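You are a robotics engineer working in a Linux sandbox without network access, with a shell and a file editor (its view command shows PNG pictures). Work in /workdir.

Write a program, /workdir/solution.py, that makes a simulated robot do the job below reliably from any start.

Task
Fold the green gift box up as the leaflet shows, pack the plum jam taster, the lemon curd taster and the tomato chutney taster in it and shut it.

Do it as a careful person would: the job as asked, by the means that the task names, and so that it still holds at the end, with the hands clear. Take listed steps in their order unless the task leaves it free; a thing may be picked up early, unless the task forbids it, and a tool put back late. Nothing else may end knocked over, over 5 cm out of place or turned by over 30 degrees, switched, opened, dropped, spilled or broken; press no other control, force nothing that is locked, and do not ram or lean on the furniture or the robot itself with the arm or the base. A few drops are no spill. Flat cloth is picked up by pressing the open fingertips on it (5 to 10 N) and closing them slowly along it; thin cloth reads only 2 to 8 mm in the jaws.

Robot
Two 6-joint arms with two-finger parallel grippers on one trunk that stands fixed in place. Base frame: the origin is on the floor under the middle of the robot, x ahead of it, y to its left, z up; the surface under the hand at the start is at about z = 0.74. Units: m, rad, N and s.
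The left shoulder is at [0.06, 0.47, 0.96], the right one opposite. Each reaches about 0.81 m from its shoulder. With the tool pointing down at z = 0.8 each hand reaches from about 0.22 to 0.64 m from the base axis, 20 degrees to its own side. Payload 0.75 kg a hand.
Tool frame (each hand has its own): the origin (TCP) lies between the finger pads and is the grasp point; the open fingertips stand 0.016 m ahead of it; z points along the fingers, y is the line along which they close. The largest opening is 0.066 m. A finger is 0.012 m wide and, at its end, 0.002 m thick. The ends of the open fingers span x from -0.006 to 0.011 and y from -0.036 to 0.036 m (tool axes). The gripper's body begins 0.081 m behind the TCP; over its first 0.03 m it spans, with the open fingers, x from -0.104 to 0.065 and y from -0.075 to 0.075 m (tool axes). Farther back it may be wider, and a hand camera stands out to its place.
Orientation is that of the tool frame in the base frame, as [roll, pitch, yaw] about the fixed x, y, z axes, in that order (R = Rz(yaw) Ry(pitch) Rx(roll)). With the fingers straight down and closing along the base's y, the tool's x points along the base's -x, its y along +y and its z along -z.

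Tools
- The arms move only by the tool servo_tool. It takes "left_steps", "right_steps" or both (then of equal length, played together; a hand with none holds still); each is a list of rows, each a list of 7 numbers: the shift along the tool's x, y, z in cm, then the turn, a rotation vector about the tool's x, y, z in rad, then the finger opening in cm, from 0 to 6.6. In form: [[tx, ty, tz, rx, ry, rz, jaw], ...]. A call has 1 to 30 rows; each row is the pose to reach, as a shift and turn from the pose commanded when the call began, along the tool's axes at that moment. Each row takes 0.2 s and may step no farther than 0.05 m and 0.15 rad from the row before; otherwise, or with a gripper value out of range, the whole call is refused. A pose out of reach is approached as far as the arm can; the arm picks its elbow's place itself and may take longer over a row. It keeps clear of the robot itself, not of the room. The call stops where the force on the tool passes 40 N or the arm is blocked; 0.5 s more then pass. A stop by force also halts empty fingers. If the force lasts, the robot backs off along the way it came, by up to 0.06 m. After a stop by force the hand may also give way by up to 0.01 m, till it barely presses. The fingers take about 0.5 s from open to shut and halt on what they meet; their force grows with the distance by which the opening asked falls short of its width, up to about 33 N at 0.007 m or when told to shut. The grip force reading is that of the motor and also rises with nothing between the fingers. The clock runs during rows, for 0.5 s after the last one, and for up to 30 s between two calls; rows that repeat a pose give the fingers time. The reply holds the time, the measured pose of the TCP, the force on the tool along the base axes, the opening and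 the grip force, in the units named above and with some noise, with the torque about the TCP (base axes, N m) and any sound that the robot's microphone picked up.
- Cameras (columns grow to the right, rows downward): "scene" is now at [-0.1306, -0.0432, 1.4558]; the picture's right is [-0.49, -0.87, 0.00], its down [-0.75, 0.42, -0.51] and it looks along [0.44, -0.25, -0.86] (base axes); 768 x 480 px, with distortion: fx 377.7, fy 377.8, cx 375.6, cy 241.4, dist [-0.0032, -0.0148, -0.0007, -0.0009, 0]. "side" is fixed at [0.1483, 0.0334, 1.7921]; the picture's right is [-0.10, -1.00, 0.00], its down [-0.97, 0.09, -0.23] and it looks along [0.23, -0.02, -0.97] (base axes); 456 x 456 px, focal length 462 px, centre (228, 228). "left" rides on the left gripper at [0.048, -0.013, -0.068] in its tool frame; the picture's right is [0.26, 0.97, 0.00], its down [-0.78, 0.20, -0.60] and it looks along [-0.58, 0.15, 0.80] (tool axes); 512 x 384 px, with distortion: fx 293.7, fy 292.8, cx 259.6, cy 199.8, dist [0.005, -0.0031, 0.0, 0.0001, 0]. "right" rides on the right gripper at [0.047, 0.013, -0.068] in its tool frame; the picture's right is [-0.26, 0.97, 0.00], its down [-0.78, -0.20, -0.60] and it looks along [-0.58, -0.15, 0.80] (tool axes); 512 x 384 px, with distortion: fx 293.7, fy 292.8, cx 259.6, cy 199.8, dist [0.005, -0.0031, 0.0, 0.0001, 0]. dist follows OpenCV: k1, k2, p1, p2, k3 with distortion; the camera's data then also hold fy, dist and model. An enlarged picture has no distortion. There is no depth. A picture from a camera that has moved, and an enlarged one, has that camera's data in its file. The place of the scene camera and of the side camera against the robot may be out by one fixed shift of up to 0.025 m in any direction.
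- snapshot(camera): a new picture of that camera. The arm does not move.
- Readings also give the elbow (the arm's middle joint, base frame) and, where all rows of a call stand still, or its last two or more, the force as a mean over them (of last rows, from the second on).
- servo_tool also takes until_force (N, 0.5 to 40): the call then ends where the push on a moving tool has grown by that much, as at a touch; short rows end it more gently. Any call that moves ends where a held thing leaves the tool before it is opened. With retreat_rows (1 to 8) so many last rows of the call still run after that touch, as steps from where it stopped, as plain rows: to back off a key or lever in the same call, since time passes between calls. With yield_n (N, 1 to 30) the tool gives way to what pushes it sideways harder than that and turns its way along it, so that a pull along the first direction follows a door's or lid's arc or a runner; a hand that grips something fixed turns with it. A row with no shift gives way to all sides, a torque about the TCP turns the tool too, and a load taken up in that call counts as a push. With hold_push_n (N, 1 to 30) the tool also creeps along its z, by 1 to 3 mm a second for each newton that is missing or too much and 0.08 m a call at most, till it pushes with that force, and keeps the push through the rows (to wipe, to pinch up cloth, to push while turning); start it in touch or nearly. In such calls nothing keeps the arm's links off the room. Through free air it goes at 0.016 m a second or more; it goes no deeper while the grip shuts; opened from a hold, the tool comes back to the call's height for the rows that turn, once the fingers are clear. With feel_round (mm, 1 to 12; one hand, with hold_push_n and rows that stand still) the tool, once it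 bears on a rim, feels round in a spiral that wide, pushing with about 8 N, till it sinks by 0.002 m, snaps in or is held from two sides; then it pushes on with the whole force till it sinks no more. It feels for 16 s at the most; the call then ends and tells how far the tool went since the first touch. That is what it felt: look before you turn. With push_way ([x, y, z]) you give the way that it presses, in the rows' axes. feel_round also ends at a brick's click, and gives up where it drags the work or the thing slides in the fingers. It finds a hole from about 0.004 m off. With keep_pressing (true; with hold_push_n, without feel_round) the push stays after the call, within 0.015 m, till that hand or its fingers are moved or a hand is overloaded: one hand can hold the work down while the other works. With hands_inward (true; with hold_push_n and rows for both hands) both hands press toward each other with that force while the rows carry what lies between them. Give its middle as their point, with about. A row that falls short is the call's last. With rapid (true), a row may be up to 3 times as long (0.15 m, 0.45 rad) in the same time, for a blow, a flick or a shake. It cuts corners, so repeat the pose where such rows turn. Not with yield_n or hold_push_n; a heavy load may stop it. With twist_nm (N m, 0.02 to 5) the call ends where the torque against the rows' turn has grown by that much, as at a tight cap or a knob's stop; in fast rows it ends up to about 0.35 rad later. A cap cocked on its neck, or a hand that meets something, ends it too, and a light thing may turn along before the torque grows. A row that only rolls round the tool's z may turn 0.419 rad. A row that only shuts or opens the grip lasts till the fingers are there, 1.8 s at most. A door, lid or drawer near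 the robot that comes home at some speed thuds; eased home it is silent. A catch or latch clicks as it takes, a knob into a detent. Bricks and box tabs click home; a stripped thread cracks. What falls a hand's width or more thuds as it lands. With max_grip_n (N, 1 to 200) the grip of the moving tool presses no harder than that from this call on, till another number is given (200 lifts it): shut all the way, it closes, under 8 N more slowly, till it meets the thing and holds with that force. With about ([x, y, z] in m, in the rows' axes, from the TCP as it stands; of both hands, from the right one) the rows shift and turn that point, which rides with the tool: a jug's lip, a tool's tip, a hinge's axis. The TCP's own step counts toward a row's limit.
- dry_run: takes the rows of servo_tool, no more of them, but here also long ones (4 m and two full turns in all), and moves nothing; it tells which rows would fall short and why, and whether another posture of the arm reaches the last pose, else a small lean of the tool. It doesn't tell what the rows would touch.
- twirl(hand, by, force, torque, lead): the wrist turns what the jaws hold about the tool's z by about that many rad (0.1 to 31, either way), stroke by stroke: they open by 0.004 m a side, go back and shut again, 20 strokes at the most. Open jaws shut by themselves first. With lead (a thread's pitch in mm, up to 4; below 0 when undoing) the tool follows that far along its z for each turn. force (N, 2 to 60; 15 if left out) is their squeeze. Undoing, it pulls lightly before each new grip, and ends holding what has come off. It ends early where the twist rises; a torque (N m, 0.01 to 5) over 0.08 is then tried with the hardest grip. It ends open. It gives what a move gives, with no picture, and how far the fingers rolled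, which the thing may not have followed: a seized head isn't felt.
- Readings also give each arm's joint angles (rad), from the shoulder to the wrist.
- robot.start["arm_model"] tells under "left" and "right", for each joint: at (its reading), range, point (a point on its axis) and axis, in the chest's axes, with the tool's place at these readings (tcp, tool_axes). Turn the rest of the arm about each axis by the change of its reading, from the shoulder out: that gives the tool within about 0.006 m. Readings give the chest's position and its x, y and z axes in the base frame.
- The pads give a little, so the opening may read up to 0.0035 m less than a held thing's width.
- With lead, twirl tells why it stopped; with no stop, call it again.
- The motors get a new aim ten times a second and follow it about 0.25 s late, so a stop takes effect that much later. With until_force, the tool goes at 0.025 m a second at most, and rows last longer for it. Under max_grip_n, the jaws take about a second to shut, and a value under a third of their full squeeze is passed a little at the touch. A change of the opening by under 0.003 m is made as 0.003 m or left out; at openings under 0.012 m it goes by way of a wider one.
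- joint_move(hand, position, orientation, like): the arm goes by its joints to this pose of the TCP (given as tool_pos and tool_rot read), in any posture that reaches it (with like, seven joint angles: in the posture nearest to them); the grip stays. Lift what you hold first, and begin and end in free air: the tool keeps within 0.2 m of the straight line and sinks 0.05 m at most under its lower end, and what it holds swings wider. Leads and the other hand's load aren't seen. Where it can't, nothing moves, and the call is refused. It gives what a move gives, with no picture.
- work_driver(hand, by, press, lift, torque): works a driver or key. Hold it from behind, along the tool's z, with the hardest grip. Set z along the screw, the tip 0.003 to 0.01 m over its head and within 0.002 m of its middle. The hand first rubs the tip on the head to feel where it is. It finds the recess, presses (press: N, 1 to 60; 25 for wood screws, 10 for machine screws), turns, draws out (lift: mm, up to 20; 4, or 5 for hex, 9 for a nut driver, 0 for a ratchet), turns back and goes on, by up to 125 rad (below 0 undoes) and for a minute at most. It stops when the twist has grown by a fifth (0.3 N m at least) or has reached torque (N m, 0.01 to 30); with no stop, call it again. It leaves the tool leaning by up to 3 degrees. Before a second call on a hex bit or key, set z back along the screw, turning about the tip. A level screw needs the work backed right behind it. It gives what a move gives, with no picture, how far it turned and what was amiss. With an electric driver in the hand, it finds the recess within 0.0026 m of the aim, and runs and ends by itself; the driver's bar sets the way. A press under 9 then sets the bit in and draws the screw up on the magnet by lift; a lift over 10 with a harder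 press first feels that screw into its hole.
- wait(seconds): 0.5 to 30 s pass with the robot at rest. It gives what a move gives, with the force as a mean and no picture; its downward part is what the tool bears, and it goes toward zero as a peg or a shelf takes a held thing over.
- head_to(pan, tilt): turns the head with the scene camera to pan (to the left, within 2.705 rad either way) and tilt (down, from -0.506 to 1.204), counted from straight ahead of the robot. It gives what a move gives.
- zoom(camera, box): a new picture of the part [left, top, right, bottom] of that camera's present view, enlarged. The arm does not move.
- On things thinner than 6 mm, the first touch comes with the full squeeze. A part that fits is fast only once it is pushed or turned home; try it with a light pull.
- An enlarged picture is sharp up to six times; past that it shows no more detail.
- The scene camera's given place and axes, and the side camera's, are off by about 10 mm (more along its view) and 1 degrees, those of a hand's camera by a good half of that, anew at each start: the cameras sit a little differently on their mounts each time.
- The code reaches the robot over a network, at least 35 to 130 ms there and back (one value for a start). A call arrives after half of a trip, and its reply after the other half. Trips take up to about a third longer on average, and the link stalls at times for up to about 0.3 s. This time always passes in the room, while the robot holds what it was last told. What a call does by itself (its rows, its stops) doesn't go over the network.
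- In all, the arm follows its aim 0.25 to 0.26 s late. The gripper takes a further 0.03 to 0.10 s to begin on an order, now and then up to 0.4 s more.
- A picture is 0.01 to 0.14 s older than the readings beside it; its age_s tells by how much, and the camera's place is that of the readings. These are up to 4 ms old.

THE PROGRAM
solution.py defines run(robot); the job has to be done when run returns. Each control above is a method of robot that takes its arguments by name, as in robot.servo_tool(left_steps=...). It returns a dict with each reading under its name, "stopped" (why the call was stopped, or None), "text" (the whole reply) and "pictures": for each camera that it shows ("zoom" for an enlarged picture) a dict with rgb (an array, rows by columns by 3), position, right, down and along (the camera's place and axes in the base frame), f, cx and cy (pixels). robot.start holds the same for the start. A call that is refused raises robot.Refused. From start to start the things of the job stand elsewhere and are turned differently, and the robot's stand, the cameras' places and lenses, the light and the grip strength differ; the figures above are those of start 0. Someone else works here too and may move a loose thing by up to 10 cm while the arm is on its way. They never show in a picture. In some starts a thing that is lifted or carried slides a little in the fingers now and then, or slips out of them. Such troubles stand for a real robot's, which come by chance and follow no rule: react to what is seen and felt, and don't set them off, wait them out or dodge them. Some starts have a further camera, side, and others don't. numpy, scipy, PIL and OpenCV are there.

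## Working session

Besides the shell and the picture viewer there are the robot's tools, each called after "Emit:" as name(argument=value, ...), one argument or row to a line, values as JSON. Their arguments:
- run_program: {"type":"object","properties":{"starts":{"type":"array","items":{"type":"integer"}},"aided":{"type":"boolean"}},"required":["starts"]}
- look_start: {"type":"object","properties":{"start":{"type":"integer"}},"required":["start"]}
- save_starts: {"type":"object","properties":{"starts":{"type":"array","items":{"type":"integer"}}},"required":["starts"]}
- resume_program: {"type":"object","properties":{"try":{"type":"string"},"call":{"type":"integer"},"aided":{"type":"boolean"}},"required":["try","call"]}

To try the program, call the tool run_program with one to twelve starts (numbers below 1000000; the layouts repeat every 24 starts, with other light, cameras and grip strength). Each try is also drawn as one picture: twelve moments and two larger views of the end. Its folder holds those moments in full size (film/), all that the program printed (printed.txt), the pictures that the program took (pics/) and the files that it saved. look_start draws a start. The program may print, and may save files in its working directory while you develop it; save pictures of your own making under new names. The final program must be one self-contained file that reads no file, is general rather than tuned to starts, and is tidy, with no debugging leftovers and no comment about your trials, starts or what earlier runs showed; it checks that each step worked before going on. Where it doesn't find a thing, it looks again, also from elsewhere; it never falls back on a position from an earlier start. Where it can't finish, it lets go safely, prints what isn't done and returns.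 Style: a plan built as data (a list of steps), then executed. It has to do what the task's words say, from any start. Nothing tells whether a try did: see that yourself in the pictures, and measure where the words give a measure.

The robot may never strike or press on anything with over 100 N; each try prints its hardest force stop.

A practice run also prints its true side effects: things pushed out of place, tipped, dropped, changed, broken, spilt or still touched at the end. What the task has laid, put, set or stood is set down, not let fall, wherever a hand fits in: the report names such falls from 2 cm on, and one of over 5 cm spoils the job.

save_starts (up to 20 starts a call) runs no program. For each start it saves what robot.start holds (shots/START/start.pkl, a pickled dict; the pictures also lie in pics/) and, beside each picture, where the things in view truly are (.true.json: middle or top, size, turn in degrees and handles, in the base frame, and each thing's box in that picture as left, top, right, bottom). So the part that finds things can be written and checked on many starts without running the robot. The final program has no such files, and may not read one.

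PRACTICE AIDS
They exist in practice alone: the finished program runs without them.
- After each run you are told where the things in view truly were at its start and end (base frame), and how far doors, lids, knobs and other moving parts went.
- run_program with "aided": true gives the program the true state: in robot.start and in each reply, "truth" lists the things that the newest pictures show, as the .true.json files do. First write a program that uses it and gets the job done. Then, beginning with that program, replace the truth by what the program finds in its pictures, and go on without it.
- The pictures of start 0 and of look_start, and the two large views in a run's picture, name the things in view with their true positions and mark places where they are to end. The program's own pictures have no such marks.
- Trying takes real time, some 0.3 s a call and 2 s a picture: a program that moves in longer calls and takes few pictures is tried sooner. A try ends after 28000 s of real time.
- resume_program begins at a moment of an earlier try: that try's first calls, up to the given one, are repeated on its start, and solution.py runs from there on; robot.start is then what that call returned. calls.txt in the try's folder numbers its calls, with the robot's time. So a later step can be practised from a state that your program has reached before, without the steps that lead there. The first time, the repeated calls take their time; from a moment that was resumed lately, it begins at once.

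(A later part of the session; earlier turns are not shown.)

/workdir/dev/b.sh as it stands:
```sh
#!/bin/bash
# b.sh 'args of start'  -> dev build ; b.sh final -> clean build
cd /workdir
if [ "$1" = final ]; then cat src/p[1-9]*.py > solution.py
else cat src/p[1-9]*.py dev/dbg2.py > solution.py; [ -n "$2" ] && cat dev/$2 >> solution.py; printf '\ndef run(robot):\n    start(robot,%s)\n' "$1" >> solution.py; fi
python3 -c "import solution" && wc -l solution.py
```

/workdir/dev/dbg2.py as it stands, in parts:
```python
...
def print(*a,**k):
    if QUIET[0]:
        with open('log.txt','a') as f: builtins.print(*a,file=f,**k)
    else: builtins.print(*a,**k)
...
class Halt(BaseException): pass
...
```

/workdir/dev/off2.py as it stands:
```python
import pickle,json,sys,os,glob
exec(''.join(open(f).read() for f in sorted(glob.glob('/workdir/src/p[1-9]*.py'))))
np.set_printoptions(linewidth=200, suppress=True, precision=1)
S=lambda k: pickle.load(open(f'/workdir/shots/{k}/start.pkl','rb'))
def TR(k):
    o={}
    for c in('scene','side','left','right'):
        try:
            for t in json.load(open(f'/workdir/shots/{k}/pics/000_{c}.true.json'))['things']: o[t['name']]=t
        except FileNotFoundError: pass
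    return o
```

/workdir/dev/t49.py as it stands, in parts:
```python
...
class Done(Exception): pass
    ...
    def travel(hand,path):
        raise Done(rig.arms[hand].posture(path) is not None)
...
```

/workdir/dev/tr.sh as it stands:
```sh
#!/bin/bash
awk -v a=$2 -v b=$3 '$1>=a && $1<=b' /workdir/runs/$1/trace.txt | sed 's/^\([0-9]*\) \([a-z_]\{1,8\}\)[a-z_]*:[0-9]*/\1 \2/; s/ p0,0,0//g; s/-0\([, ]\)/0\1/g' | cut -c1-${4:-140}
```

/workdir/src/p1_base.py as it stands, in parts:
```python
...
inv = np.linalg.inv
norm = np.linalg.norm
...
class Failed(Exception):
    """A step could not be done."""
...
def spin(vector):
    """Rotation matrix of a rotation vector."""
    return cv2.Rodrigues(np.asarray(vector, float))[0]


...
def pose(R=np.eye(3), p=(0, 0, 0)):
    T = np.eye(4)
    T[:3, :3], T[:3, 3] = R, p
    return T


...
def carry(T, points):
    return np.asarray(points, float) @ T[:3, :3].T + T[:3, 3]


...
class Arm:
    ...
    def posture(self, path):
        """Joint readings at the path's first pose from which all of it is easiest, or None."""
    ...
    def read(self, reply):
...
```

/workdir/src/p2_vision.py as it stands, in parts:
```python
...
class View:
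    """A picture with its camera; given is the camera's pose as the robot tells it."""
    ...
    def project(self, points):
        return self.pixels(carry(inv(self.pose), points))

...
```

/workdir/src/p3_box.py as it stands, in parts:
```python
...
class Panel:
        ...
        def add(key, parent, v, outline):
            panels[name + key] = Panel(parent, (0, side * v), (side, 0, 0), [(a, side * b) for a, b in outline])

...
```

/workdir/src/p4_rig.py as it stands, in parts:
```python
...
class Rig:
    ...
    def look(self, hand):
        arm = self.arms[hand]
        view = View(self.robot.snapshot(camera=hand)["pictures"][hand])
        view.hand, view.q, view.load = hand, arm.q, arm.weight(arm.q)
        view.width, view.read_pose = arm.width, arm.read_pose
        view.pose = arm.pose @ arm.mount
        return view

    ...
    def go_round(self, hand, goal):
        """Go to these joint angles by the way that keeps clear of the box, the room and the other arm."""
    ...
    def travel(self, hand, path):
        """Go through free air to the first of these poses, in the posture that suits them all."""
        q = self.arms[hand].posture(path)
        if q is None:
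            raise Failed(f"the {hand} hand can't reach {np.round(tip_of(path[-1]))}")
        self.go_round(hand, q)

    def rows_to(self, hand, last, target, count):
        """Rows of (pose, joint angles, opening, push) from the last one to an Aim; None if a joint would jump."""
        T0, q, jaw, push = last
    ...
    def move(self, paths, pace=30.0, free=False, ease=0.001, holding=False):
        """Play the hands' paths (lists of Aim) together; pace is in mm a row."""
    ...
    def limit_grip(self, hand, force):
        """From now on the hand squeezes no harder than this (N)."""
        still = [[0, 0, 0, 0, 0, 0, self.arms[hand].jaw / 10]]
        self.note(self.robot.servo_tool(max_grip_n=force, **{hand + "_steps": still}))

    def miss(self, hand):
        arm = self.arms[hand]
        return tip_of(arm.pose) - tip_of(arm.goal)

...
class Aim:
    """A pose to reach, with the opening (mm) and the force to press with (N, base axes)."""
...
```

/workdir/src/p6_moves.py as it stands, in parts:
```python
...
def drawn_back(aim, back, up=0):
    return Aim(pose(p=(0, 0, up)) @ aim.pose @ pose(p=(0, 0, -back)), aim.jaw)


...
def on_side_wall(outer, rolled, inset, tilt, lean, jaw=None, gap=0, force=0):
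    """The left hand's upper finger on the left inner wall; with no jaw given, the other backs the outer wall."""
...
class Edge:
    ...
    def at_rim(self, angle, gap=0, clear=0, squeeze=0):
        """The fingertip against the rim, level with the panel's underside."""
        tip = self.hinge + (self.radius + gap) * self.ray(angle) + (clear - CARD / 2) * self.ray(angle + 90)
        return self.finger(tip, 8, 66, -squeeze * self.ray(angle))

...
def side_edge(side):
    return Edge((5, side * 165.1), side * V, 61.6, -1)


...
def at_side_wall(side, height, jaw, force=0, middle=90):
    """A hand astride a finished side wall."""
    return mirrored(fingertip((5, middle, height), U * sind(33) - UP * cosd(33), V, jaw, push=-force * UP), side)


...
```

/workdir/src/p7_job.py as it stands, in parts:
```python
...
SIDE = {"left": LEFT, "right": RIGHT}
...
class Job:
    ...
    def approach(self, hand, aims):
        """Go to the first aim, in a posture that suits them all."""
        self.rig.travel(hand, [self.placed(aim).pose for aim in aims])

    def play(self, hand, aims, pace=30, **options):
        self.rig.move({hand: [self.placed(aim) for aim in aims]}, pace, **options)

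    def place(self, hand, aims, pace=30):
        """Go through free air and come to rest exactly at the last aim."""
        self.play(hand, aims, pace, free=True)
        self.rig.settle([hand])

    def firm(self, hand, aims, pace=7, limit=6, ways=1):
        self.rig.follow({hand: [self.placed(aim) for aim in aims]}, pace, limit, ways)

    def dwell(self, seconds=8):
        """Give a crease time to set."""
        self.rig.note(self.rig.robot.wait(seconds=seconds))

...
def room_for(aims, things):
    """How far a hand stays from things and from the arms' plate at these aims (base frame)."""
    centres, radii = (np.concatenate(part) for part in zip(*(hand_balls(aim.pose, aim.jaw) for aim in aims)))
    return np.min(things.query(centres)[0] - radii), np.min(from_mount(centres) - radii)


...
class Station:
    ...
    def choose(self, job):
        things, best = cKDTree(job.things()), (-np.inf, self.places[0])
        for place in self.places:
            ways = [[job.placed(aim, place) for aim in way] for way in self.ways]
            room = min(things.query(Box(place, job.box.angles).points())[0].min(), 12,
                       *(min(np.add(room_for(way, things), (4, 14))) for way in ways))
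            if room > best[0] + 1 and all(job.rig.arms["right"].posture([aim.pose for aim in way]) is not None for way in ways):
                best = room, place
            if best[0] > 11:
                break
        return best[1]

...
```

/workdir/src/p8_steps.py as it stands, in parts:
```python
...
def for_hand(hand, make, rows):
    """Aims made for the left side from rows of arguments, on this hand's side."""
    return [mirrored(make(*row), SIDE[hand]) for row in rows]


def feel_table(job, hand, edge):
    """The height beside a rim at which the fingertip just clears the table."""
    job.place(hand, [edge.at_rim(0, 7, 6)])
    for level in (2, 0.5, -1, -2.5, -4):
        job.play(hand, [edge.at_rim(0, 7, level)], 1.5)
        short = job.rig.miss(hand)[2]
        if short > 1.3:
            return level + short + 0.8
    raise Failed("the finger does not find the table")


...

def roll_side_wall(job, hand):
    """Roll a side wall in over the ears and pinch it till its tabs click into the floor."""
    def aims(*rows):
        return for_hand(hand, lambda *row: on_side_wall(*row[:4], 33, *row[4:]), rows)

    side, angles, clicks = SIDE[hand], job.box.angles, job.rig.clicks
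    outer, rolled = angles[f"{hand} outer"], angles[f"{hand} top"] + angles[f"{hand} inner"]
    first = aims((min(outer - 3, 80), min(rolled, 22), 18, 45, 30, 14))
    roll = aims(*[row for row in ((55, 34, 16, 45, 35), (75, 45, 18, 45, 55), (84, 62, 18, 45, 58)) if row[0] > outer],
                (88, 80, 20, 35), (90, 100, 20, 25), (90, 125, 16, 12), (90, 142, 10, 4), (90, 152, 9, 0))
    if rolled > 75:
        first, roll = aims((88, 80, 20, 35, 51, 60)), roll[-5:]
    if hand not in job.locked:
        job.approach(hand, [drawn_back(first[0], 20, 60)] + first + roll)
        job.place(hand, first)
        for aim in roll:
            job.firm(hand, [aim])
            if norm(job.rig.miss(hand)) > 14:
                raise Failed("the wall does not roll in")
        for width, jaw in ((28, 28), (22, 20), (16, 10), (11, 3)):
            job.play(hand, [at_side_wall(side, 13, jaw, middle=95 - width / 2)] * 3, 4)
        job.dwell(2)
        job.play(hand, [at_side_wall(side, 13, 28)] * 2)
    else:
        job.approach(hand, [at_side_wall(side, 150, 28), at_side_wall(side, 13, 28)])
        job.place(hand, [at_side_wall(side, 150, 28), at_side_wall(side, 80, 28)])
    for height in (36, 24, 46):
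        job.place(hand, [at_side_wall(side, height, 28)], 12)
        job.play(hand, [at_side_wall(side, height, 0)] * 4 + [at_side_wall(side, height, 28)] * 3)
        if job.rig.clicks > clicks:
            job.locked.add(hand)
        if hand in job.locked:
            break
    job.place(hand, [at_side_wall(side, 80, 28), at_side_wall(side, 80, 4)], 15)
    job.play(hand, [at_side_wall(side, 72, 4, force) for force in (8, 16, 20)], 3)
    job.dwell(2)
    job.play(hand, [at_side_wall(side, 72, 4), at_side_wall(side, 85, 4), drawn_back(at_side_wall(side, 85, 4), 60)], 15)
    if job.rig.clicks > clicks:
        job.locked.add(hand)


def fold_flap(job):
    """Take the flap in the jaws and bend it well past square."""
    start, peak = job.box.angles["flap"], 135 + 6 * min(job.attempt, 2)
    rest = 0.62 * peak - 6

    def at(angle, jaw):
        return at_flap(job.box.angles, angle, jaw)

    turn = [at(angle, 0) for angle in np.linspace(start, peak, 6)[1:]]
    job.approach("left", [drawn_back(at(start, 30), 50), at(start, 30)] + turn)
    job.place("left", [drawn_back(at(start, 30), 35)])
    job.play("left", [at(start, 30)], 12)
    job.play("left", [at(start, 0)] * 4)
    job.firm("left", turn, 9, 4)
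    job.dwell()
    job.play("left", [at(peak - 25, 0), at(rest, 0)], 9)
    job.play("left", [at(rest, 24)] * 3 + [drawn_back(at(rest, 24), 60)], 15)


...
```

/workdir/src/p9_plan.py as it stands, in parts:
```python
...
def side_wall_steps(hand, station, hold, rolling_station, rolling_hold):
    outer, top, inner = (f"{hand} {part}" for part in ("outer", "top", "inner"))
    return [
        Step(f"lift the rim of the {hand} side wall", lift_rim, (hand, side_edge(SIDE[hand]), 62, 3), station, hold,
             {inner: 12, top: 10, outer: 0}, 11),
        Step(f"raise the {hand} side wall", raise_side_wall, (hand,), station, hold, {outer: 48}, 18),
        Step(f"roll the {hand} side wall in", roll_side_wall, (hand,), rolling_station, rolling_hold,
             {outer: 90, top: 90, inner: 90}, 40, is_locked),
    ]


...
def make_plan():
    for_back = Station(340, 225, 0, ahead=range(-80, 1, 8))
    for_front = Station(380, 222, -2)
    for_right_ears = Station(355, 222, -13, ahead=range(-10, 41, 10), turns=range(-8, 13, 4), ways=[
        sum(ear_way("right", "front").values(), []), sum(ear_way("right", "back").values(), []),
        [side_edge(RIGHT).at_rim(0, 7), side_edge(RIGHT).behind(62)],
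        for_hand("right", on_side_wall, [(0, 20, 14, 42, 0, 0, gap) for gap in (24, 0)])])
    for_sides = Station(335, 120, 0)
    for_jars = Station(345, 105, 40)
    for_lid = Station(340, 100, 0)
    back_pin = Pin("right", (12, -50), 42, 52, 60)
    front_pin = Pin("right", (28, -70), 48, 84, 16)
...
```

```bash
cd /workdir && f(){ dev/tr.sh $1 $2 $3 200 | sed 's/ L|F[0-9]* m[-0-9,]*//; s/ R|F[0-9]* m[-0-9,]*//; s/ box[-0-9,]*//; s/ roll_sid//' ; }; echo s22a; f 093_start22 535 580; echo s22b;  f 093_start22 612 640; echo s22left; f 093_start22 722 752
```

```text
s22a
535 R[5,-71,54] m2.1,1.9,3.8 p0,-1,-1 F1,-4,4 w54
536 R[5,-71,54] m1.7,1.8,3.5 p-1,-1,-2 F0,-2,4 w54
537 R[5,-71,54] m0.3,1.7,1.3 p-1,-2,-3 F1,0,3 w54 rwt=66
538 R[5,-72,40] m-0.8,2.2,4.2 F-4,-9,4 w46 rwt=88
539 R[5,-72,40] m-0.3,2.1,3.6 p1,1,-2 F-2,-8,5 w46
540 R[5,-72,40] m-0.2,2.2,3.6 p1,1,-4 F-3,-5,6 w46
541 R[5,-72,40] m0.2,1.8,2.2 p1,1,-5 F-1,-4,4 w46 rwt=91
542 R[5,-74,28] m1.7,2.3,6.5 F-3,-9,6 w40 riw=38 rwt=99
543 R[5,-74,28] m1.7,2.4,6.0 p0,1,-3 F-2,-5,6 w40
544 R[5,-74,28] m1.8,2.5,4.0 p1,1,-5 F0,-3,6 w40 riw=40
545 R[5,-74,28] m-0.1,0.9,-1.4 p0,0,-6 F0,-2,3 w40 riw=46
546 R[5,-78,23] m-0.3,3.3,2.1 F-1,-5,1 w35 riw=51
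547 R[5,-78,23] m-0.3,3.1,2.2 p0,-1,0 F0,-2,1 w35
548 R[5,-78,23] m-0.3,2.6,1.9 p-1,-2,0 F1,0,1 w35
549 R[5,-78,23] m-0.8,0.0,1.0 p-1,-3,-1 F0,-3,1 w35 riw=55
550 R[5,-81,13] m-1.2,2.1,4.1 F-2,1,8 w28 riw=62
551 R[5,-84,13] m-1.1,1.6,4.9 F-1,2,0 w21 riw=86 rwt=81
552 R[5,-87,13] m0.6,-0.4,5.2 F0,4,0 w8 riw=111 rwt=69
553 R[5,-87,13] m0.6,-0.5,5.2 F-1,0,0 w8
554 R[5,-87,13] m0.6,-0.5,5.7 F0,1,-2 w8
555 R[5,-87,13] m0.7,-0.5,5.7 F0,1,-2 w8
556 R[5,-89,13] m0.7,2.1,5.3 F1,5,0 w8
557 R[5,-89,13] m1.1,1.8,5.7 F1,6,0 w8
558 R[5,-90,13] m1.1,1.4,4.4 F1,5,-2 w28 riw=97 rwt=74
559 R[5,-90,36] m2.3,2.4,0.3 F1,6,-2 w28 riw=91 row=89
560 R[5,-90,36] m0.5,-0.3,0.7 F2,6,-2 w29 riw=95
561 R[5,-90,36] m-2.8,-0.4,2.1 F1,4,-1 w28 riw=93 rwt=71
562 R[5,-90,24] m-2.7,1.1,1.1 F-1,-5,1 w28 riw=90 rwt=78
563 R[5,-90,24] m-2.7,1.7,0.2 F-1,0,0 w28
564 R[5,-90,24] m-1.0,0.9,-0.1 F0,2,1 w28
565 R[5,-90,24] m0.0,-0.7,0.3 F0,-1,0 w28 riw=91
566 R[5,-90,24] m1.9,-0.8,-0.5 F-1,2,1 w28 riw=96 rwt=72
567 R[5,-90,46] m1.3,-0.6,1.3 F1,4,-1 w28 riw=87 rwt=69
568 R[5,-90,46] m2.0,1.2,3.2 F-1,-4,2 w28 riw=82
569 R[5,-90,46] m0.6,-1.4,-0.6 F1,3,2 w28 riw=88 rwt=71
570 R[5,-90,46] m0.2,1.0,0.2 F-1,-4,1 w28 riw=82
571 R[5,-90,46] m-0.1,1.2,0.7 F-1,-4,2 w28 riw=85 rwt=68
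572 R[5,-90,80] m-1.4,1.6,1.9 F0,-1,-2 w4 riw=62 rwt=54 row=52 rfe=88 rbe=87
573 R[5,-90,80] m1.1,-1.9,-1.5 F1,4,-1 w4
574 R[5,-90,80] m0.4,-2.1,-1.2 F-1,-2,0 w4
575 R[5,-90,80] m-1.3,0.2,-2.0 F-1,-4,0 w4
576 R[5,-90,72] m-4.3,0.7,-1.8 p0,0,-20 F3,1,22 w5 riw=66 rfe=90
577 R[5,-90,72] m-4.4,0.6,-1.9 p0,0,-20 F3,2,22 w4 rwt=53
578 R[-28,-90,135] m2.9,1.7,2.5 F2,5,-1 w4
579 perform R[-28,-90,135] m-29.9,-116.4,78.8 F1,4,0 w4
580 perform
s22b
612 R[5,-74,28] m0.2,0.8,-0.3 p0,0,0 F1,-2,0 w41 row=87
613 R[5,-78,23] m0.5,0.6,-0.7 F-1,-4,2 w35 riw=82 rwt=73
614 R[5,-81,13] m0.4,-0.7,-1.8 F0,0,2 w29 riw=88 rwt=78 row=89
615 R[5,-84,13] m0.4,0.5,-1.7 F2,6,-4 w19 riw=96 rwt=76
616 R[5,-87,13] m0.2,-1.6,-0.5 F2,5,-3 w10 riw=103
617 R[5,-87,13] m0.3,-1.7,-0.5 F0,1,-1 w10
618 R[5,-87,13] m0.0,-2.3,-0.4 F0,1,-1 w10
619 R[5,-87,13] m-0.1,-2.3,-0.4 F0,0,-2 w10
620 R[5,-90,13] m-0.1,0.4,-0.3 F2,6,0 w8
621 R[5,-90,13] m-0.0,0.0,-0.4 F2,6,0 w8
622 R[5,-90,13] m0.6,0.1,0.4 F1,6,-3 w28 rwt=77
623 R[5,-90,36] m0.6,0.5,1.4 F0,6,-1 w28
624 R[5,-90,36] m0.2,-1.1,0.5 F-1,-6,1 w28
625 R[5,-90,36] m-0.2,0.2,0.0 F-2,-5,1 w28
626 R[5,-90,36] m-0.7,1.3,-0.5 F0,-1,1 w28 riw=99 rwt=80
627 R[5,-90,80] m-0.9,0.9,-1.0 F0,0,-3 w5
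628 R[5,-90,80] m-0.1,0.7,1.9 F2,6,-1 w5
629 R[5,-90,80] m-0.2,1.0,0.1 F-2,-2,1 w5
630 R[5,-90,72] m-1.9,-0.7,-2.3 p0,0,-20 F4,3,19 w5 riw=87 rwt=93
631 R[5,-90,72] m-2.2,-1.2,-2.7 p0,0,-20 F3,3,20 w5
632 R[-28,-90,135] m1.6,3.5,2.7 F1,4,-1 w5
633 perform R[-28,-90,135] m-29.1,-115.0,78.7 F1,4,0 w5 fw=88
634 perform
636 release L[60,152,168] m-0.8,-0.4,1.7 F1,0,-2 w44
637 release L[60,152,168] m-15.9,-0.9,154.5 F2,0,1 w44
638 release
639 take R[-8,-613,304] m-32.4,517.7,193.1 F-1,-4,-3 w5
640 take R[-40,-96,497] m29.6,61.3,-292.2 F0,-3,0 w5
s22left
722 L[5,78,23] m1.9,-1.8,0.4 p-3,2,3 F1,-1,1 w35
723 L[5,78,23] m2.0,-1.8,0.5 p-4,3,4 F1,-2,1 w35
724 L[5,78,23] m1.7,-1.8,0.6 p-4,3,4 F2,-1,1 w35
725 L[5,81,13] m3.6,-1.0,5.5 F-6,4,18 w25 liw=67 lwt=95
726 L[5,84,13] m3.5,-2.3,5.4 F-4,2,7 w23 liw=76 lwt=88
727 L[5,87,13] m3.7,-2.9,6.1 F-2,0,4 w17 liw=96 lwt=75
728 L[5,89,13] m3.6,-1.3,5.7 F-3,-1,5 w8 liw=108 lwt=72
729 L[5,89,13] m3.4,-1.0,5.6 F-2,-1,3 w8
730 L[5,90,13] m2.3,-0.6,4.6 F0,-1,-2 w29 liw=101 lwt=78
731 L[5,90,36] m2.7,1.0,0.8 F0,-2,-3 w29
732 L[5,90,36] m1.2,2.7,0.1 F1,0,-1 w29
733 L[5,90,36] m-0.0,-0.9,-1.1 F-1,1,2 w29
734 L[5,90,36] m-0.3,-0.5,0.2 F1,-2,-2 w29
735 L[5,90,36] m0.3,-0.0,1.1 F2,-2,-2 w28
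736 L[5,90,24] m-0.0,-2.2,1.5 F0,1,0 w28
737 L[5,90,24] m0.8,0.6,0.3 F-1,2,1 w28
738 L[5,90,24] m0.2,1.2,-0.5 F0,2,0 w28
739 L[5,90,24] m-0.6,0.4,-0.3 F0,2,2 w28
740 L[5,90,24] m-1.4,-0.0,-0.5 F-1,2,1 w28 liw=99 lwt=80
741 L[5,90,80] m1.7,-4.2,2.1 F0,-1,-1 w5
742 L[5,90,80] m0.5,-1.5,0.8 F1,-1,-1 w5
743 L[5,90,80] m0.1,1.5,-1.2 F2,-2,-3 w5
744 L[5,90,80] m1.0,0.1,0.4 F1,1,-1 w5
745 L[5,90,72] m-1.1,1.4,-1.5 p0,0,-20 F5,0,21 w5 liw=88 lwt=93
746 L[5,90,72] m-1.1,1.4,-1.5 p0,0,-20 F4,0,20 w5
747 L[-28,90,135] m-0.2,-1.5,0.6 F1,-3,-1 w5
748 perform L[-28,90,135] m32.9,-66.8,276.8 F0,0,-2 w5
749 perform
751 release R[-11,-28,214] m0.2,0.4,-1.2 F0,1,-2 w5
752 release R[-11,-28,214] m-47.6,-104.2,79.1 F1,5,1 w5
```

```bash
cd /workdir && sed -n 1,60p src/p2_vision.py; ls runs/096_start4/pics | head -30; ls runs/096_start4/pics | wc -l
```

```text
# ---------------------------------------------------------------- pictures

class View:
    """A picture with its camera; given is the camera's pose as the robot tells it."""

    def __init__(self, picture):
        self.rgb, self.hand = picture["rgb"], None
        axes = np.c_[picture["right"], picture["down"], picture["along"]]
        self.given = pose(spin(rotvec(axes)), 1000 * np.array(picture["position"]))
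        self.pose = self.given
        self.focal = np.array([picture["f"], picture.get("fy", picture["f"])])
        self.centre = np.array([picture["cx"], picture["cy"]])
        self.dist = picture.get("dist")
        self.smooth = smooth = cv2.GaussianBlur(self.rgb.astype(np.float32), (0, 0), 0.8)
        self.green = (smooth[..., 1] - smooth[..., 0]) / (smooth.sum(-1) + 40)
        self.bright = smooth.max(-1)

    def pixels(self, points):
        """Where points, given in the camera's axes, show."""
        xy = points[..., :2] / np.maximum(points[..., 2:], 1.0)
        if self.dist is not None:
            k1, k2, p1, p2, _ = self.dist
            x, y = xy[..., 0], xy[..., 1]
            r2 = np.minimum(x * x + y * y, 2)
            gain = 1 + k1 * r2 + k2 * r2 * r2
            xy = np.stack([x * gain + 2 * p1 * x * y + p2 * (r2 + 2 * x * x),
                           y * gain + p1 * (r2 + 2 * y * y) + 2 * p2 * x * y], -1)
        return self.centre + self.focal * xy

    def project(self, points):
        return self.pixels(carry(inv(self.pose), points))

    def on_level(self, pixels, z):
        """The points at height z that show at these pixels."""
        xy = (np.asarray(pixels, float) - self.centre) / self.focal
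        for _ in range(3):
            xy = xy + (pixels - self.pixels(np.insert(xy, 2, 1, -1))) / self.focal
        rays = np.insert(xy, 2, 1, -1) @ self.pose[:3, :3].T
        return self.pose[:3, 3] + rays * (z - self.pose[2, 3]) / rays[..., 2:]

    def normals(self, points, along, outward):
        """Pixels of edge points (camera axes) and the edges' outward normals in the picture."""
        at = self.pixels(points)
        tangent = self.pixels(points + 0.1 * along) - at
        normal = np.c_[tangent[:, 1], -tangent[:, 0]] / (norm(tangent, axis=1)[:, None] + 1e-9)
        side = np.sum(normal * (self.pixels(points + 0.1 * outward) - at), 1)
        return at, normal * np.where(side < 0, -1, 1)[:, None]


def find_edges(channel, at, normal, reach, rate):
    """Search along each normal for the step that rate() likes best; gives its pixel and its score."""
    steps = np.arange(-reach - 3, reach + 3.1, 0.5)
    line = at[:, None] + steps[None, :, None] * normal[:, None]
    profile = map_coordinates(channel, [line[..., 1], line[..., 0]], order=1, cval=np.nan)
    inside, outside = profile[:, :-12], profile[:, 12:]
    score = np.nan_to_num(rate(inside, outside, profile[:, 8:-4] - profile[:, 4:-8]))
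    score = score * np.exp(-0.5 * (steps[6:-6] / reach) ** 2)
    rows, best = np.arange(len(at)), score.argmax(1)
000_left.json
000_left.png
000_right.json
000_right.png
000_scene.json
000_scene.png
000_side.json
000_side.png
005_scene.json
005_scene.png
007_scene.json
007_scene.png
008_zoom.json
008_zoom.png
009_zoom.json
009_zoom.png
012_left.json
012_left.png
016_left.json
016_left.png
019_left.json
019_left.png
023_left.json
023_left.png
026_left.json
026_left.png
032_right.json
032_right.png
035_right.json
035_right.png
146
```

```bash
cd /workdir && cat > dev/e56.py <<'E'
_cob=calibrate_on_blank
def calibrate_on_blank(job):
    _cob(job)
    rig=job.rig; arm=rig.arms['left']
    for i,(tgt) in enumerate(((28,88),(-28,88))):
        # camera straight above the target
        cam=job.box.pose@pose(np.array([[0,-1,0],[-1,0,0],[0,0,-1.]]),(*tgt,135))
        for turn in (0,90,-90,180):
            T=cam@pose(spin([0,0,np.radians(turn)]))@inv(arm.mount)
            if arm.posture([T]) is not None: break
        rig.travel('left',[T]); rig.move({'left':[Aim(T,66)]*2},free=True)
        v=rig.look('left')
        P=carry(job.box.pose,np.array([[*tgt,3.]])); px=v.project(P)[0]
        z=View(rig.robot.zoom(camera='left',box=[float(c) for c in (px[0]-90,px[1]-67.5,px[0]+90,px[1]+67.5)])['pictures']['zoom'])
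        z.pose=v.pose@inv(v.given)@z.given
        g=np.stack(np.meshgrid(np.arange(-35,35,0.1)+tgt[0],np.arange(-15,15,0.1)+tgt[1],[3.],indexing='xy'),-1)[:,:,0]
        m=z.project(carry(job.box.pose,g.reshape(-1,3))).reshape(*g.shape[:2],2).astype(np.float32)
        cv2.imwrite(f'slot{i}.png',cv2.remap(z.rgb,m[...,0],m[...,1],cv2.INTER_LINEAR)[...,::-1])
        print(turn,carry(inv(job.box.pose),v.pose[:3,3]))
    raise Halt()
E
dev/b.sh 'attempts=1' e56.py
```

```text
2164 solution.py
```

Emit:
run_program(
  starts=[4],
  aided=true,
)

```text
start 4: the program ran to its end; ended at 93 s after 94 calls; force stops 0; side effects: none; picture: runs/097_start4/film.png
truly, at the start (base frame, m): green gift box middle [0.352, 0.186, 0.741], turned -84.0 degrees; plum jam taster middle [0.379, -0.187, 0.764], turned -140.0 degrees; green gift box inside top [0.356, 0.187, 0.743], turned -84.0 degrees; lemon curd taster middle [0.42, -0.236, 0.764], turned -140.0 degrees; tomato chutney taster middle [0.46, -0.284, 0.764], turned -140.0 degrees; green gift box right outer wall middle [0.364, 0.061, 0.741], turned to -0.0 degrees (shut 90.0, open 0.0); green gift box right front ear middle [0.276, 0.063, 0.741], turned to -0.0 degrees (shut 90.0, open 0.0); green gift box right wall top middle [0.368, 0.025, 0.741], turned to 0.0 degrees (shut 90.0, open 0.0); green gift box front wall middle [0.264, 0.178, 0.741], turned to 0.0 degrees (shut 90.0, open 0.0); green gift box right inner wall middle [0.371, -0.01, 0.741], turned to 0.0 degrees (shut 90.0, open 0.0); green gift box right back ear middle [0.451, 0.081, 0.741], turned to 0.0 degrees (shut 90.0, open 0.0); green gift box back wall middle [0.441, 0.195, 0.741], turned to -0.0 degrees (shut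 90.0, open 0.0); taster tray middle [0.42, -0.236, 0.746], turned -140.0 degrees; green gift box right lid wing middle [0.538, 0.098, 0.741], turned to 0.0 degrees (shut 90.0, open 0.0); green gift box left front ear middle [0.253, 0.292, 0.741], turned to -0.0 degrees (shut 90.0, open 0.0); green gift box left outer wall middle [0.339, 0.312, 0.741], turned to -0.0 degrees (shut 90.0, open 0.0)
truly, at the end (base frame, m): green gift box middle [0.352, 0.186, 0.741], turned -84.0 degrees; plum jam taster middle [0.379, -0.187, 0.764], turned -140.0 degrees; green gift box inside top [0.356, 0.187, 0.743], turned -84.0 degrees; lemon curd taster middle [0.42, -0.236, 0.764], turned -140.0 degrees; tomato chutney taster middle [0.46, -0.284, 0.764], turned -140.0 degrees; green gift box left inner wall middle [0.332, 0.383, 0.741], turned to 0.0 degrees (shut 90.0, open 0.0); green gift box left wall top middle [0.336, 0.348, 0.741], turned to 0.0 degrees (shut 90.0, open 0.0); green gift box left outer wall middle [0.339, 0.312, 0.741], turned to -0.0 degrees (shut 90.0, open 0.0); green gift box left front ear middle [0.253, 0.292, 0.741], turned to -0.0 degrees (shut 90.0, open 0.0); green gift box left back ear middle [0.428, 0.31, 0.741], turned to 0.0 degrees (shut 90.0, open 0.0); green gift box left lid wing middle [0.517, 0.309, 0.741], turned to 0.0 degrees (shut 90.0, open 0.0); taster tray middle [0.42, -0.236, 0.746], turned -140.0 degrees
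truly, parts that move: green gift box right outer wall turns from 90 (shut) to 0 (open) degrees: -0 at the start, -0 to -0 on the way, -0 at the end; green gift box right front ear turns from 90 (shut) to 0 (open) degrees: -0 at the start, -0 to -0 on the way, -0 at the end; green gift box right wall top turns from 90 (shut) to 0 (open) degrees: 0 at the start, 0 to 0 on the way, 0 at the end; green gift box front wall turns from 90 (shut) to 0 (open) degrees: 0 at the start, 0 to 0 on the way, 0 at the end; green gift box right inner wall turns from 90 (shut) to 0 (open) degrees: 0 at the start, 0 to 0 on the way, 0 at the end; green gift box right back ear turns from 90 (shut) to 0 (open) degrees: 0 at the start, 0 to 0 on the way, 0 at the end; green gift box back wall turns from 90 (shut) to 0 (open) degrees: -0 at the start, -0 to -0 on the way, -0 at the end; green gift box right lid wing turns from 90 (shut) to 0 (open) degrees: 0 at the start, 0 to 0 on the way, 0 at the end
UNDONE 94 93.4 calibrate the arms on the blank
```

```bash
cd /workdir && cat runs/097_start4/log.txt; ls runs/097_start4/ runs/097_start4/pics | tail -40
```

```text
#0 t0 find the blank
#6 t7 calibrate the arms on the blank
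  s7 [332 190] 6 err[-19   6]0 q0.72 
  s42 [331 190] 6 err[-20   6]0 q0.76 
  cal [400, 233, 202, 208, 188, 135, 217, 232, 210, 202, 105] [0.1 0.7 0. ] -0.2
0 [ 28.3  89.2 136.1]
  FAILED 91 ['calibrate_on_blank:2152', 'travel:661', 'go_round:646']
Could not calibrate the arms on the blank: the left arm finds no free way.
000_side.json
000_side.png
005_scene.json
005_scene.png
007_scene.json
007_scene.png
008_zoom.json
008_zoom.png
009_zoom.json
009_zoom.png
012_left.json
012_left.png
016_left.json
016_left.png
019_left.json
019_left.png
023_left.json
023_left.png
026_left.json
026_left.png
032_right.json
032_right.png
035_right.json
035_right.png
039_right.json
039_right.png
042_right.json
042_right.png
046_right.json
046_right.png
049_zoom.json
049_zoom.png
051_scene.json
051_scene.png
052_zoom.json
052_zoom.png
055_left.json
055_left.png
056_zoom.json
056_zoom.png
```

View /workdir/runs/097_start4/slot0.png

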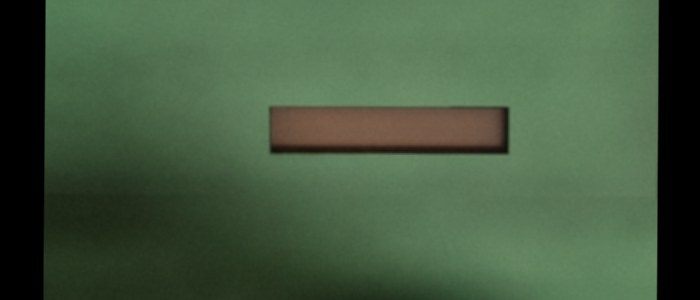

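```bash
cd /workdir && sed -n 55,94p runs/097_start4/calls.txt | cut -c1-200 | awk 'NR<8 || NR>34'
```

```text
55 64.4 s joint_move
56 66.0 s joint_move
57 67.6 s joint_move
58 68.7 s joint_move
59 70.8 s joint_move
60 71.8 s joint_move
61 73.9 s joint_move
```

```bash
cd /workdir && python3 - <<'E'
import re
def sub(f,a,b):
    s=open(f).read(); assert s.count(a)==1,(f,a,s.count(a)); open(f,'w').write(s.replace(a,b))
sub('src/p8_steps.py','''    for level in (2, 0.5, -1, -2.5, -4):
        job.play(hand, [edge.at_rim(0, 7, level)], 1.5)
        short = job.rig.miss(hand)[2]
        if short > 1.3:
            return level + short + 0.8
''','''    before = np.inf
    for level in (-2, -4.5, -7, -9.5):
        job.play(hand, [edge.at_rim(0, 7, level)], 2)
        height = level + job.rig.miss(hand)[2]
        if before - height < 0.8:
            return height + 0.8
        before = height
''')
sub('src/p4_rig.py','''        self.go_round(hand, q)

''','''        self.go_round(hand, q)
        self.arms[hand].learnt[:] = 0

''')
sub('src/p7_job.py','''*(min(np.add(room_for(way, things), (4, 14))) for way in ways))''','''*(min(np.multiply(room_for(way, things), (1, 0.35)) + (4, 5)) for way in ways))''')
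sub('src/p9_plan.py','''(hand, side_edge(SIDE[hand]), 62, 3), station, hold,
             {inner: 12, top: 10, outer: 0}, 11),''','''(hand, side_edge(SIDE[hand]), 68, 3), station, hold,
             {inner: 8, top: 8, outer: 0}, 8),''')
s=open('src/p8_steps.py').read()
a=s.index('def roll_side_wall'); b=s.index('def fold_flap')
s=s[:a]+'''def roll_side_wall(job, hand):
    """Roll a side wall in over the ears, pinch its tabs across the floor and work them down into their slots."""
    def aims(*rows):
        return for_hand(hand, lambda *row: on_side_wall(*row[:4], 33, *row[4:]), rows)

    def at(*row, **options):
        return at_side_wall(SIDE[hand], *row, **options)

    angles, clicks = job.box.angles, job.rig.clicks
    outer, rolled = angles[f"{hand} outer"], angles[f"{hand} top"] + angles[f"{hand} inner"]
    first = aims((min(outer - 3, 80), min(rolled, 22), 18, 45, 30, 14))
    roll = aims(*[row for row in ((55, 34, 16, 45, 35), (75, 45, 18, 45, 55), (84, 62, 18, 45, 58)) if row[0] > outer],
                (88, 80, 20, 35), (90, 100, 20, 25), (90, 125, 16, 12), (90, 142, 10, 4), (90, 152, 9, 0))
    if rolled > 75:
        first, roll = aims((88, 80, 20, 35, 51, 60)), roll[-5:]
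    if hand not in job.locked:
        job.approach(hand, [drawn_back(first[0], 20, 60)] + first + roll)
        job.place(hand, first)
        for aim in roll:
            job.firm(hand, [aim])
            if norm(job.rig.miss(hand)) > 14:
                raise Failed("the wall does not roll in")
        for _ in range(3):
            for width, jaw in ((28, 28), (22, 20), (16, 10), (11, 3)):
                job.play(hand, [at(18, jaw, middle=95 - width / 2)] * 3, 4)
            job.rig.limit_grip(hand, 6)
            job.dwell(1)
            for height, force in ((16, 4), (13, 8), (10, 12)):
                job.play(hand, [at(height, 3, force)], 2)
            job.play(hand, [at(10, 3)] + [at(10, 20)] * 2)
            job.rig.limit_grip(hand, 200)
            if job.rig.clicks > clicks:
                job.locked.add(hand)
                break
        job.play(hand, [at(13, 28)] * 2)
    else:
        job.approach(hand, [at(150, 28), at(13, 28)])
        job.place(hand, [at(150, 28)])
    job.place(hand, [at(80, 28), at(80, 4)], 15)
    job.play(hand, [at(72, 4, force) for force in (8, 16, 20)], 3)
    job.dwell(2)
    job.play(hand, [at(72, 4), at(85, 4), drawn_back(at(85, 4), 60)], 15)
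    if job.rig.clicks > clicks:
        job.locked.add(hand)


'''+s[b:]
open('src/p8_steps.py','w').write(s)
E
cat dev/t49.py | head -50
```

```text
# reachability of every step at its chosen station, with random joint offsets
exec(open('/workdir/dev/off2.py').read())
class R_:
    Refused=KeyError
    def __init__(s,k): s.start=S(k)
class Done(Exception): pass
def check(k,rng,only=None):
    job=Job(R_(k)); rig=job.rig; tr=TR(k)
    for a in rig.arms.values(): a.offset=rng.normal(0,1,6)*[.015,.015,.015,.04,.04,.04]; a.q=PARKED.copy()
    job.jars={n[:-7]:np.array([*np.array(t['centre'][:2])*1000,JAR_FOOT]) for n,t in tr.items() if n.endswith(' taster')}
    job.clutter=find_clutter(rig.scene); job.box=Box(flat_pose(340,200,0)); out=[]; st=None
    def travel(hand,path):
        raise Done(rig.arms[hand].posture(path) is not None)
    rig.travel=travel
    for step in make_plan()[3:]:
        if step.station is None or step.action is pack_jar: continue
        if step.station is not st:
            st=step.station; job.box=Box(st.choose(job),job.box.angles); d=job.box.pose[:2,3]-st.places[0][:2,3]; t=yaw_of(job.box.pose)-yaw_of(st.places[0]); th=cKDTree(job.things())
            if norm(d)>1 or abs(t)>1: out.append(f"({st.places[0][0,3]:.0f}{d.astype(int)}{t:.0f} box{th.query(job.box.points())[0].min():.0f} "+' '.join('%.0f,%.0f'%room_for([job.placed(a) for a in w],th) for w in st.ways)+')')
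        for nm,f in(('hold',lambda: step.hold.take(job)),('',lambda: step.action(job,*step.arguments))):
            try: f()
            except Done as e:
                if not e.args[0]: out.append(nm+'!'+step.text)
        job.box=job.box.changed(angles=step.gives)
    print(k,*out,flush=True)
if __name__=='__main__':
    for k in map(int,sys.argv[1:]): check(k,np.random.default_rng(k))
```

```bash
cd /workdir && nproc; time (seq 0 23 | xargs -P 4 -n 3 python3 dev/t49.py | sort -n)
```

```text
2
0 (355[10  0]4 box119 123,20 61,73 96,86 23,71)
1 (355[10  0]4 box156 174,20 89,73 136,86 69,71)
2 (355[10  0]4 box238 238,20 146,73 214,86 128,71)
3 (340[-56   0]0 box17 ) (355[10  0]4 box155 186,20 110,73 172,86 110,71)
4 (355[10  0]4 box115 121,20 43,73 95,86 33,71)
5 (355[10  0]4 box126 126,20 56,73 99,86 44,71)
6 (355[10  0]4 box154 133,20 84,73 135,86 73,71)
7 (340[-72   0]0 box17 ) (355[10  0]4 box105 109,20 40,73 81,86 31,71)
8 (355[10  0]4 box234 218,20 127,73 194,86 112,71)
9 (340[-72   0]0 box17 ) (355[10  0]4 box114 141,20 73,73 114,86 31,71)
10 (340[-40   0]0 box17 ) (355[10  0]12 box32 28,45 14,103 30,115 10,113)
11 (340[-8  8]0 box11 ) (355[10  0]4 box174 158,20 73,73 132,86 46,71)
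12 (355[10  0]4 box151 107,20 45,73 100,86 15,71)
13 (340[-32   0]0 box17 ) (355[10 16]4 box66 84,20 16,73 50,86 8,71)
14 (355[10  0]4 box87 101,20 25,73 75,86 25,71)
15 (340[-56   0]0 box18 ) (355[10  0]4 box55 208,20 139,73 177,86 111,71)
16 (340[-72   0]0 box13 ) (355[30  0]12 box63 52,64 31,123 41,135 12,133)
17 (355[10  0]4 box53 90,20 16,73 60,86 29,71)
18 (340[-16   0]0 box13 ) (355[10  0]4 box81 228,20 142,73 212,86 123,71)
19 (340[0 8]0 box17 ) (380[0 8]0 box15 ) (355[20 16]-4 box20 60,6 6,54 31,68 5,40)
20 (355[10  0]4 box202 183,20 106,73 158,86 69,71)
21 (355[10  0]4 box54 74,20 12,73 56,86 20,71)
22 (355[10  0]4 box168 163,20 74,73 138,86 55,71)
23 (355[10  0]4 box220 213,20 119,73 189,86 107,71)
real	0m17.862s
user	0m34.293s
sys	0m0.679s
```

```bash
cd /workdir && sed -i 's/Station(355, 222, -13, ahead=range(-10, 41, 10), turns=range(-8, 13, 4)/Station(365, 222, -9, ahead=range(-20, 31, 10), turns=range(-12, 9, 4)/' src/p9_plan.py && echo 'STEP_=0.7' > dev/e57.py && dev/b.sh 'attempts=3,stop="pack the plum jam"' e57.py
```

```text
2153 solution.py
```

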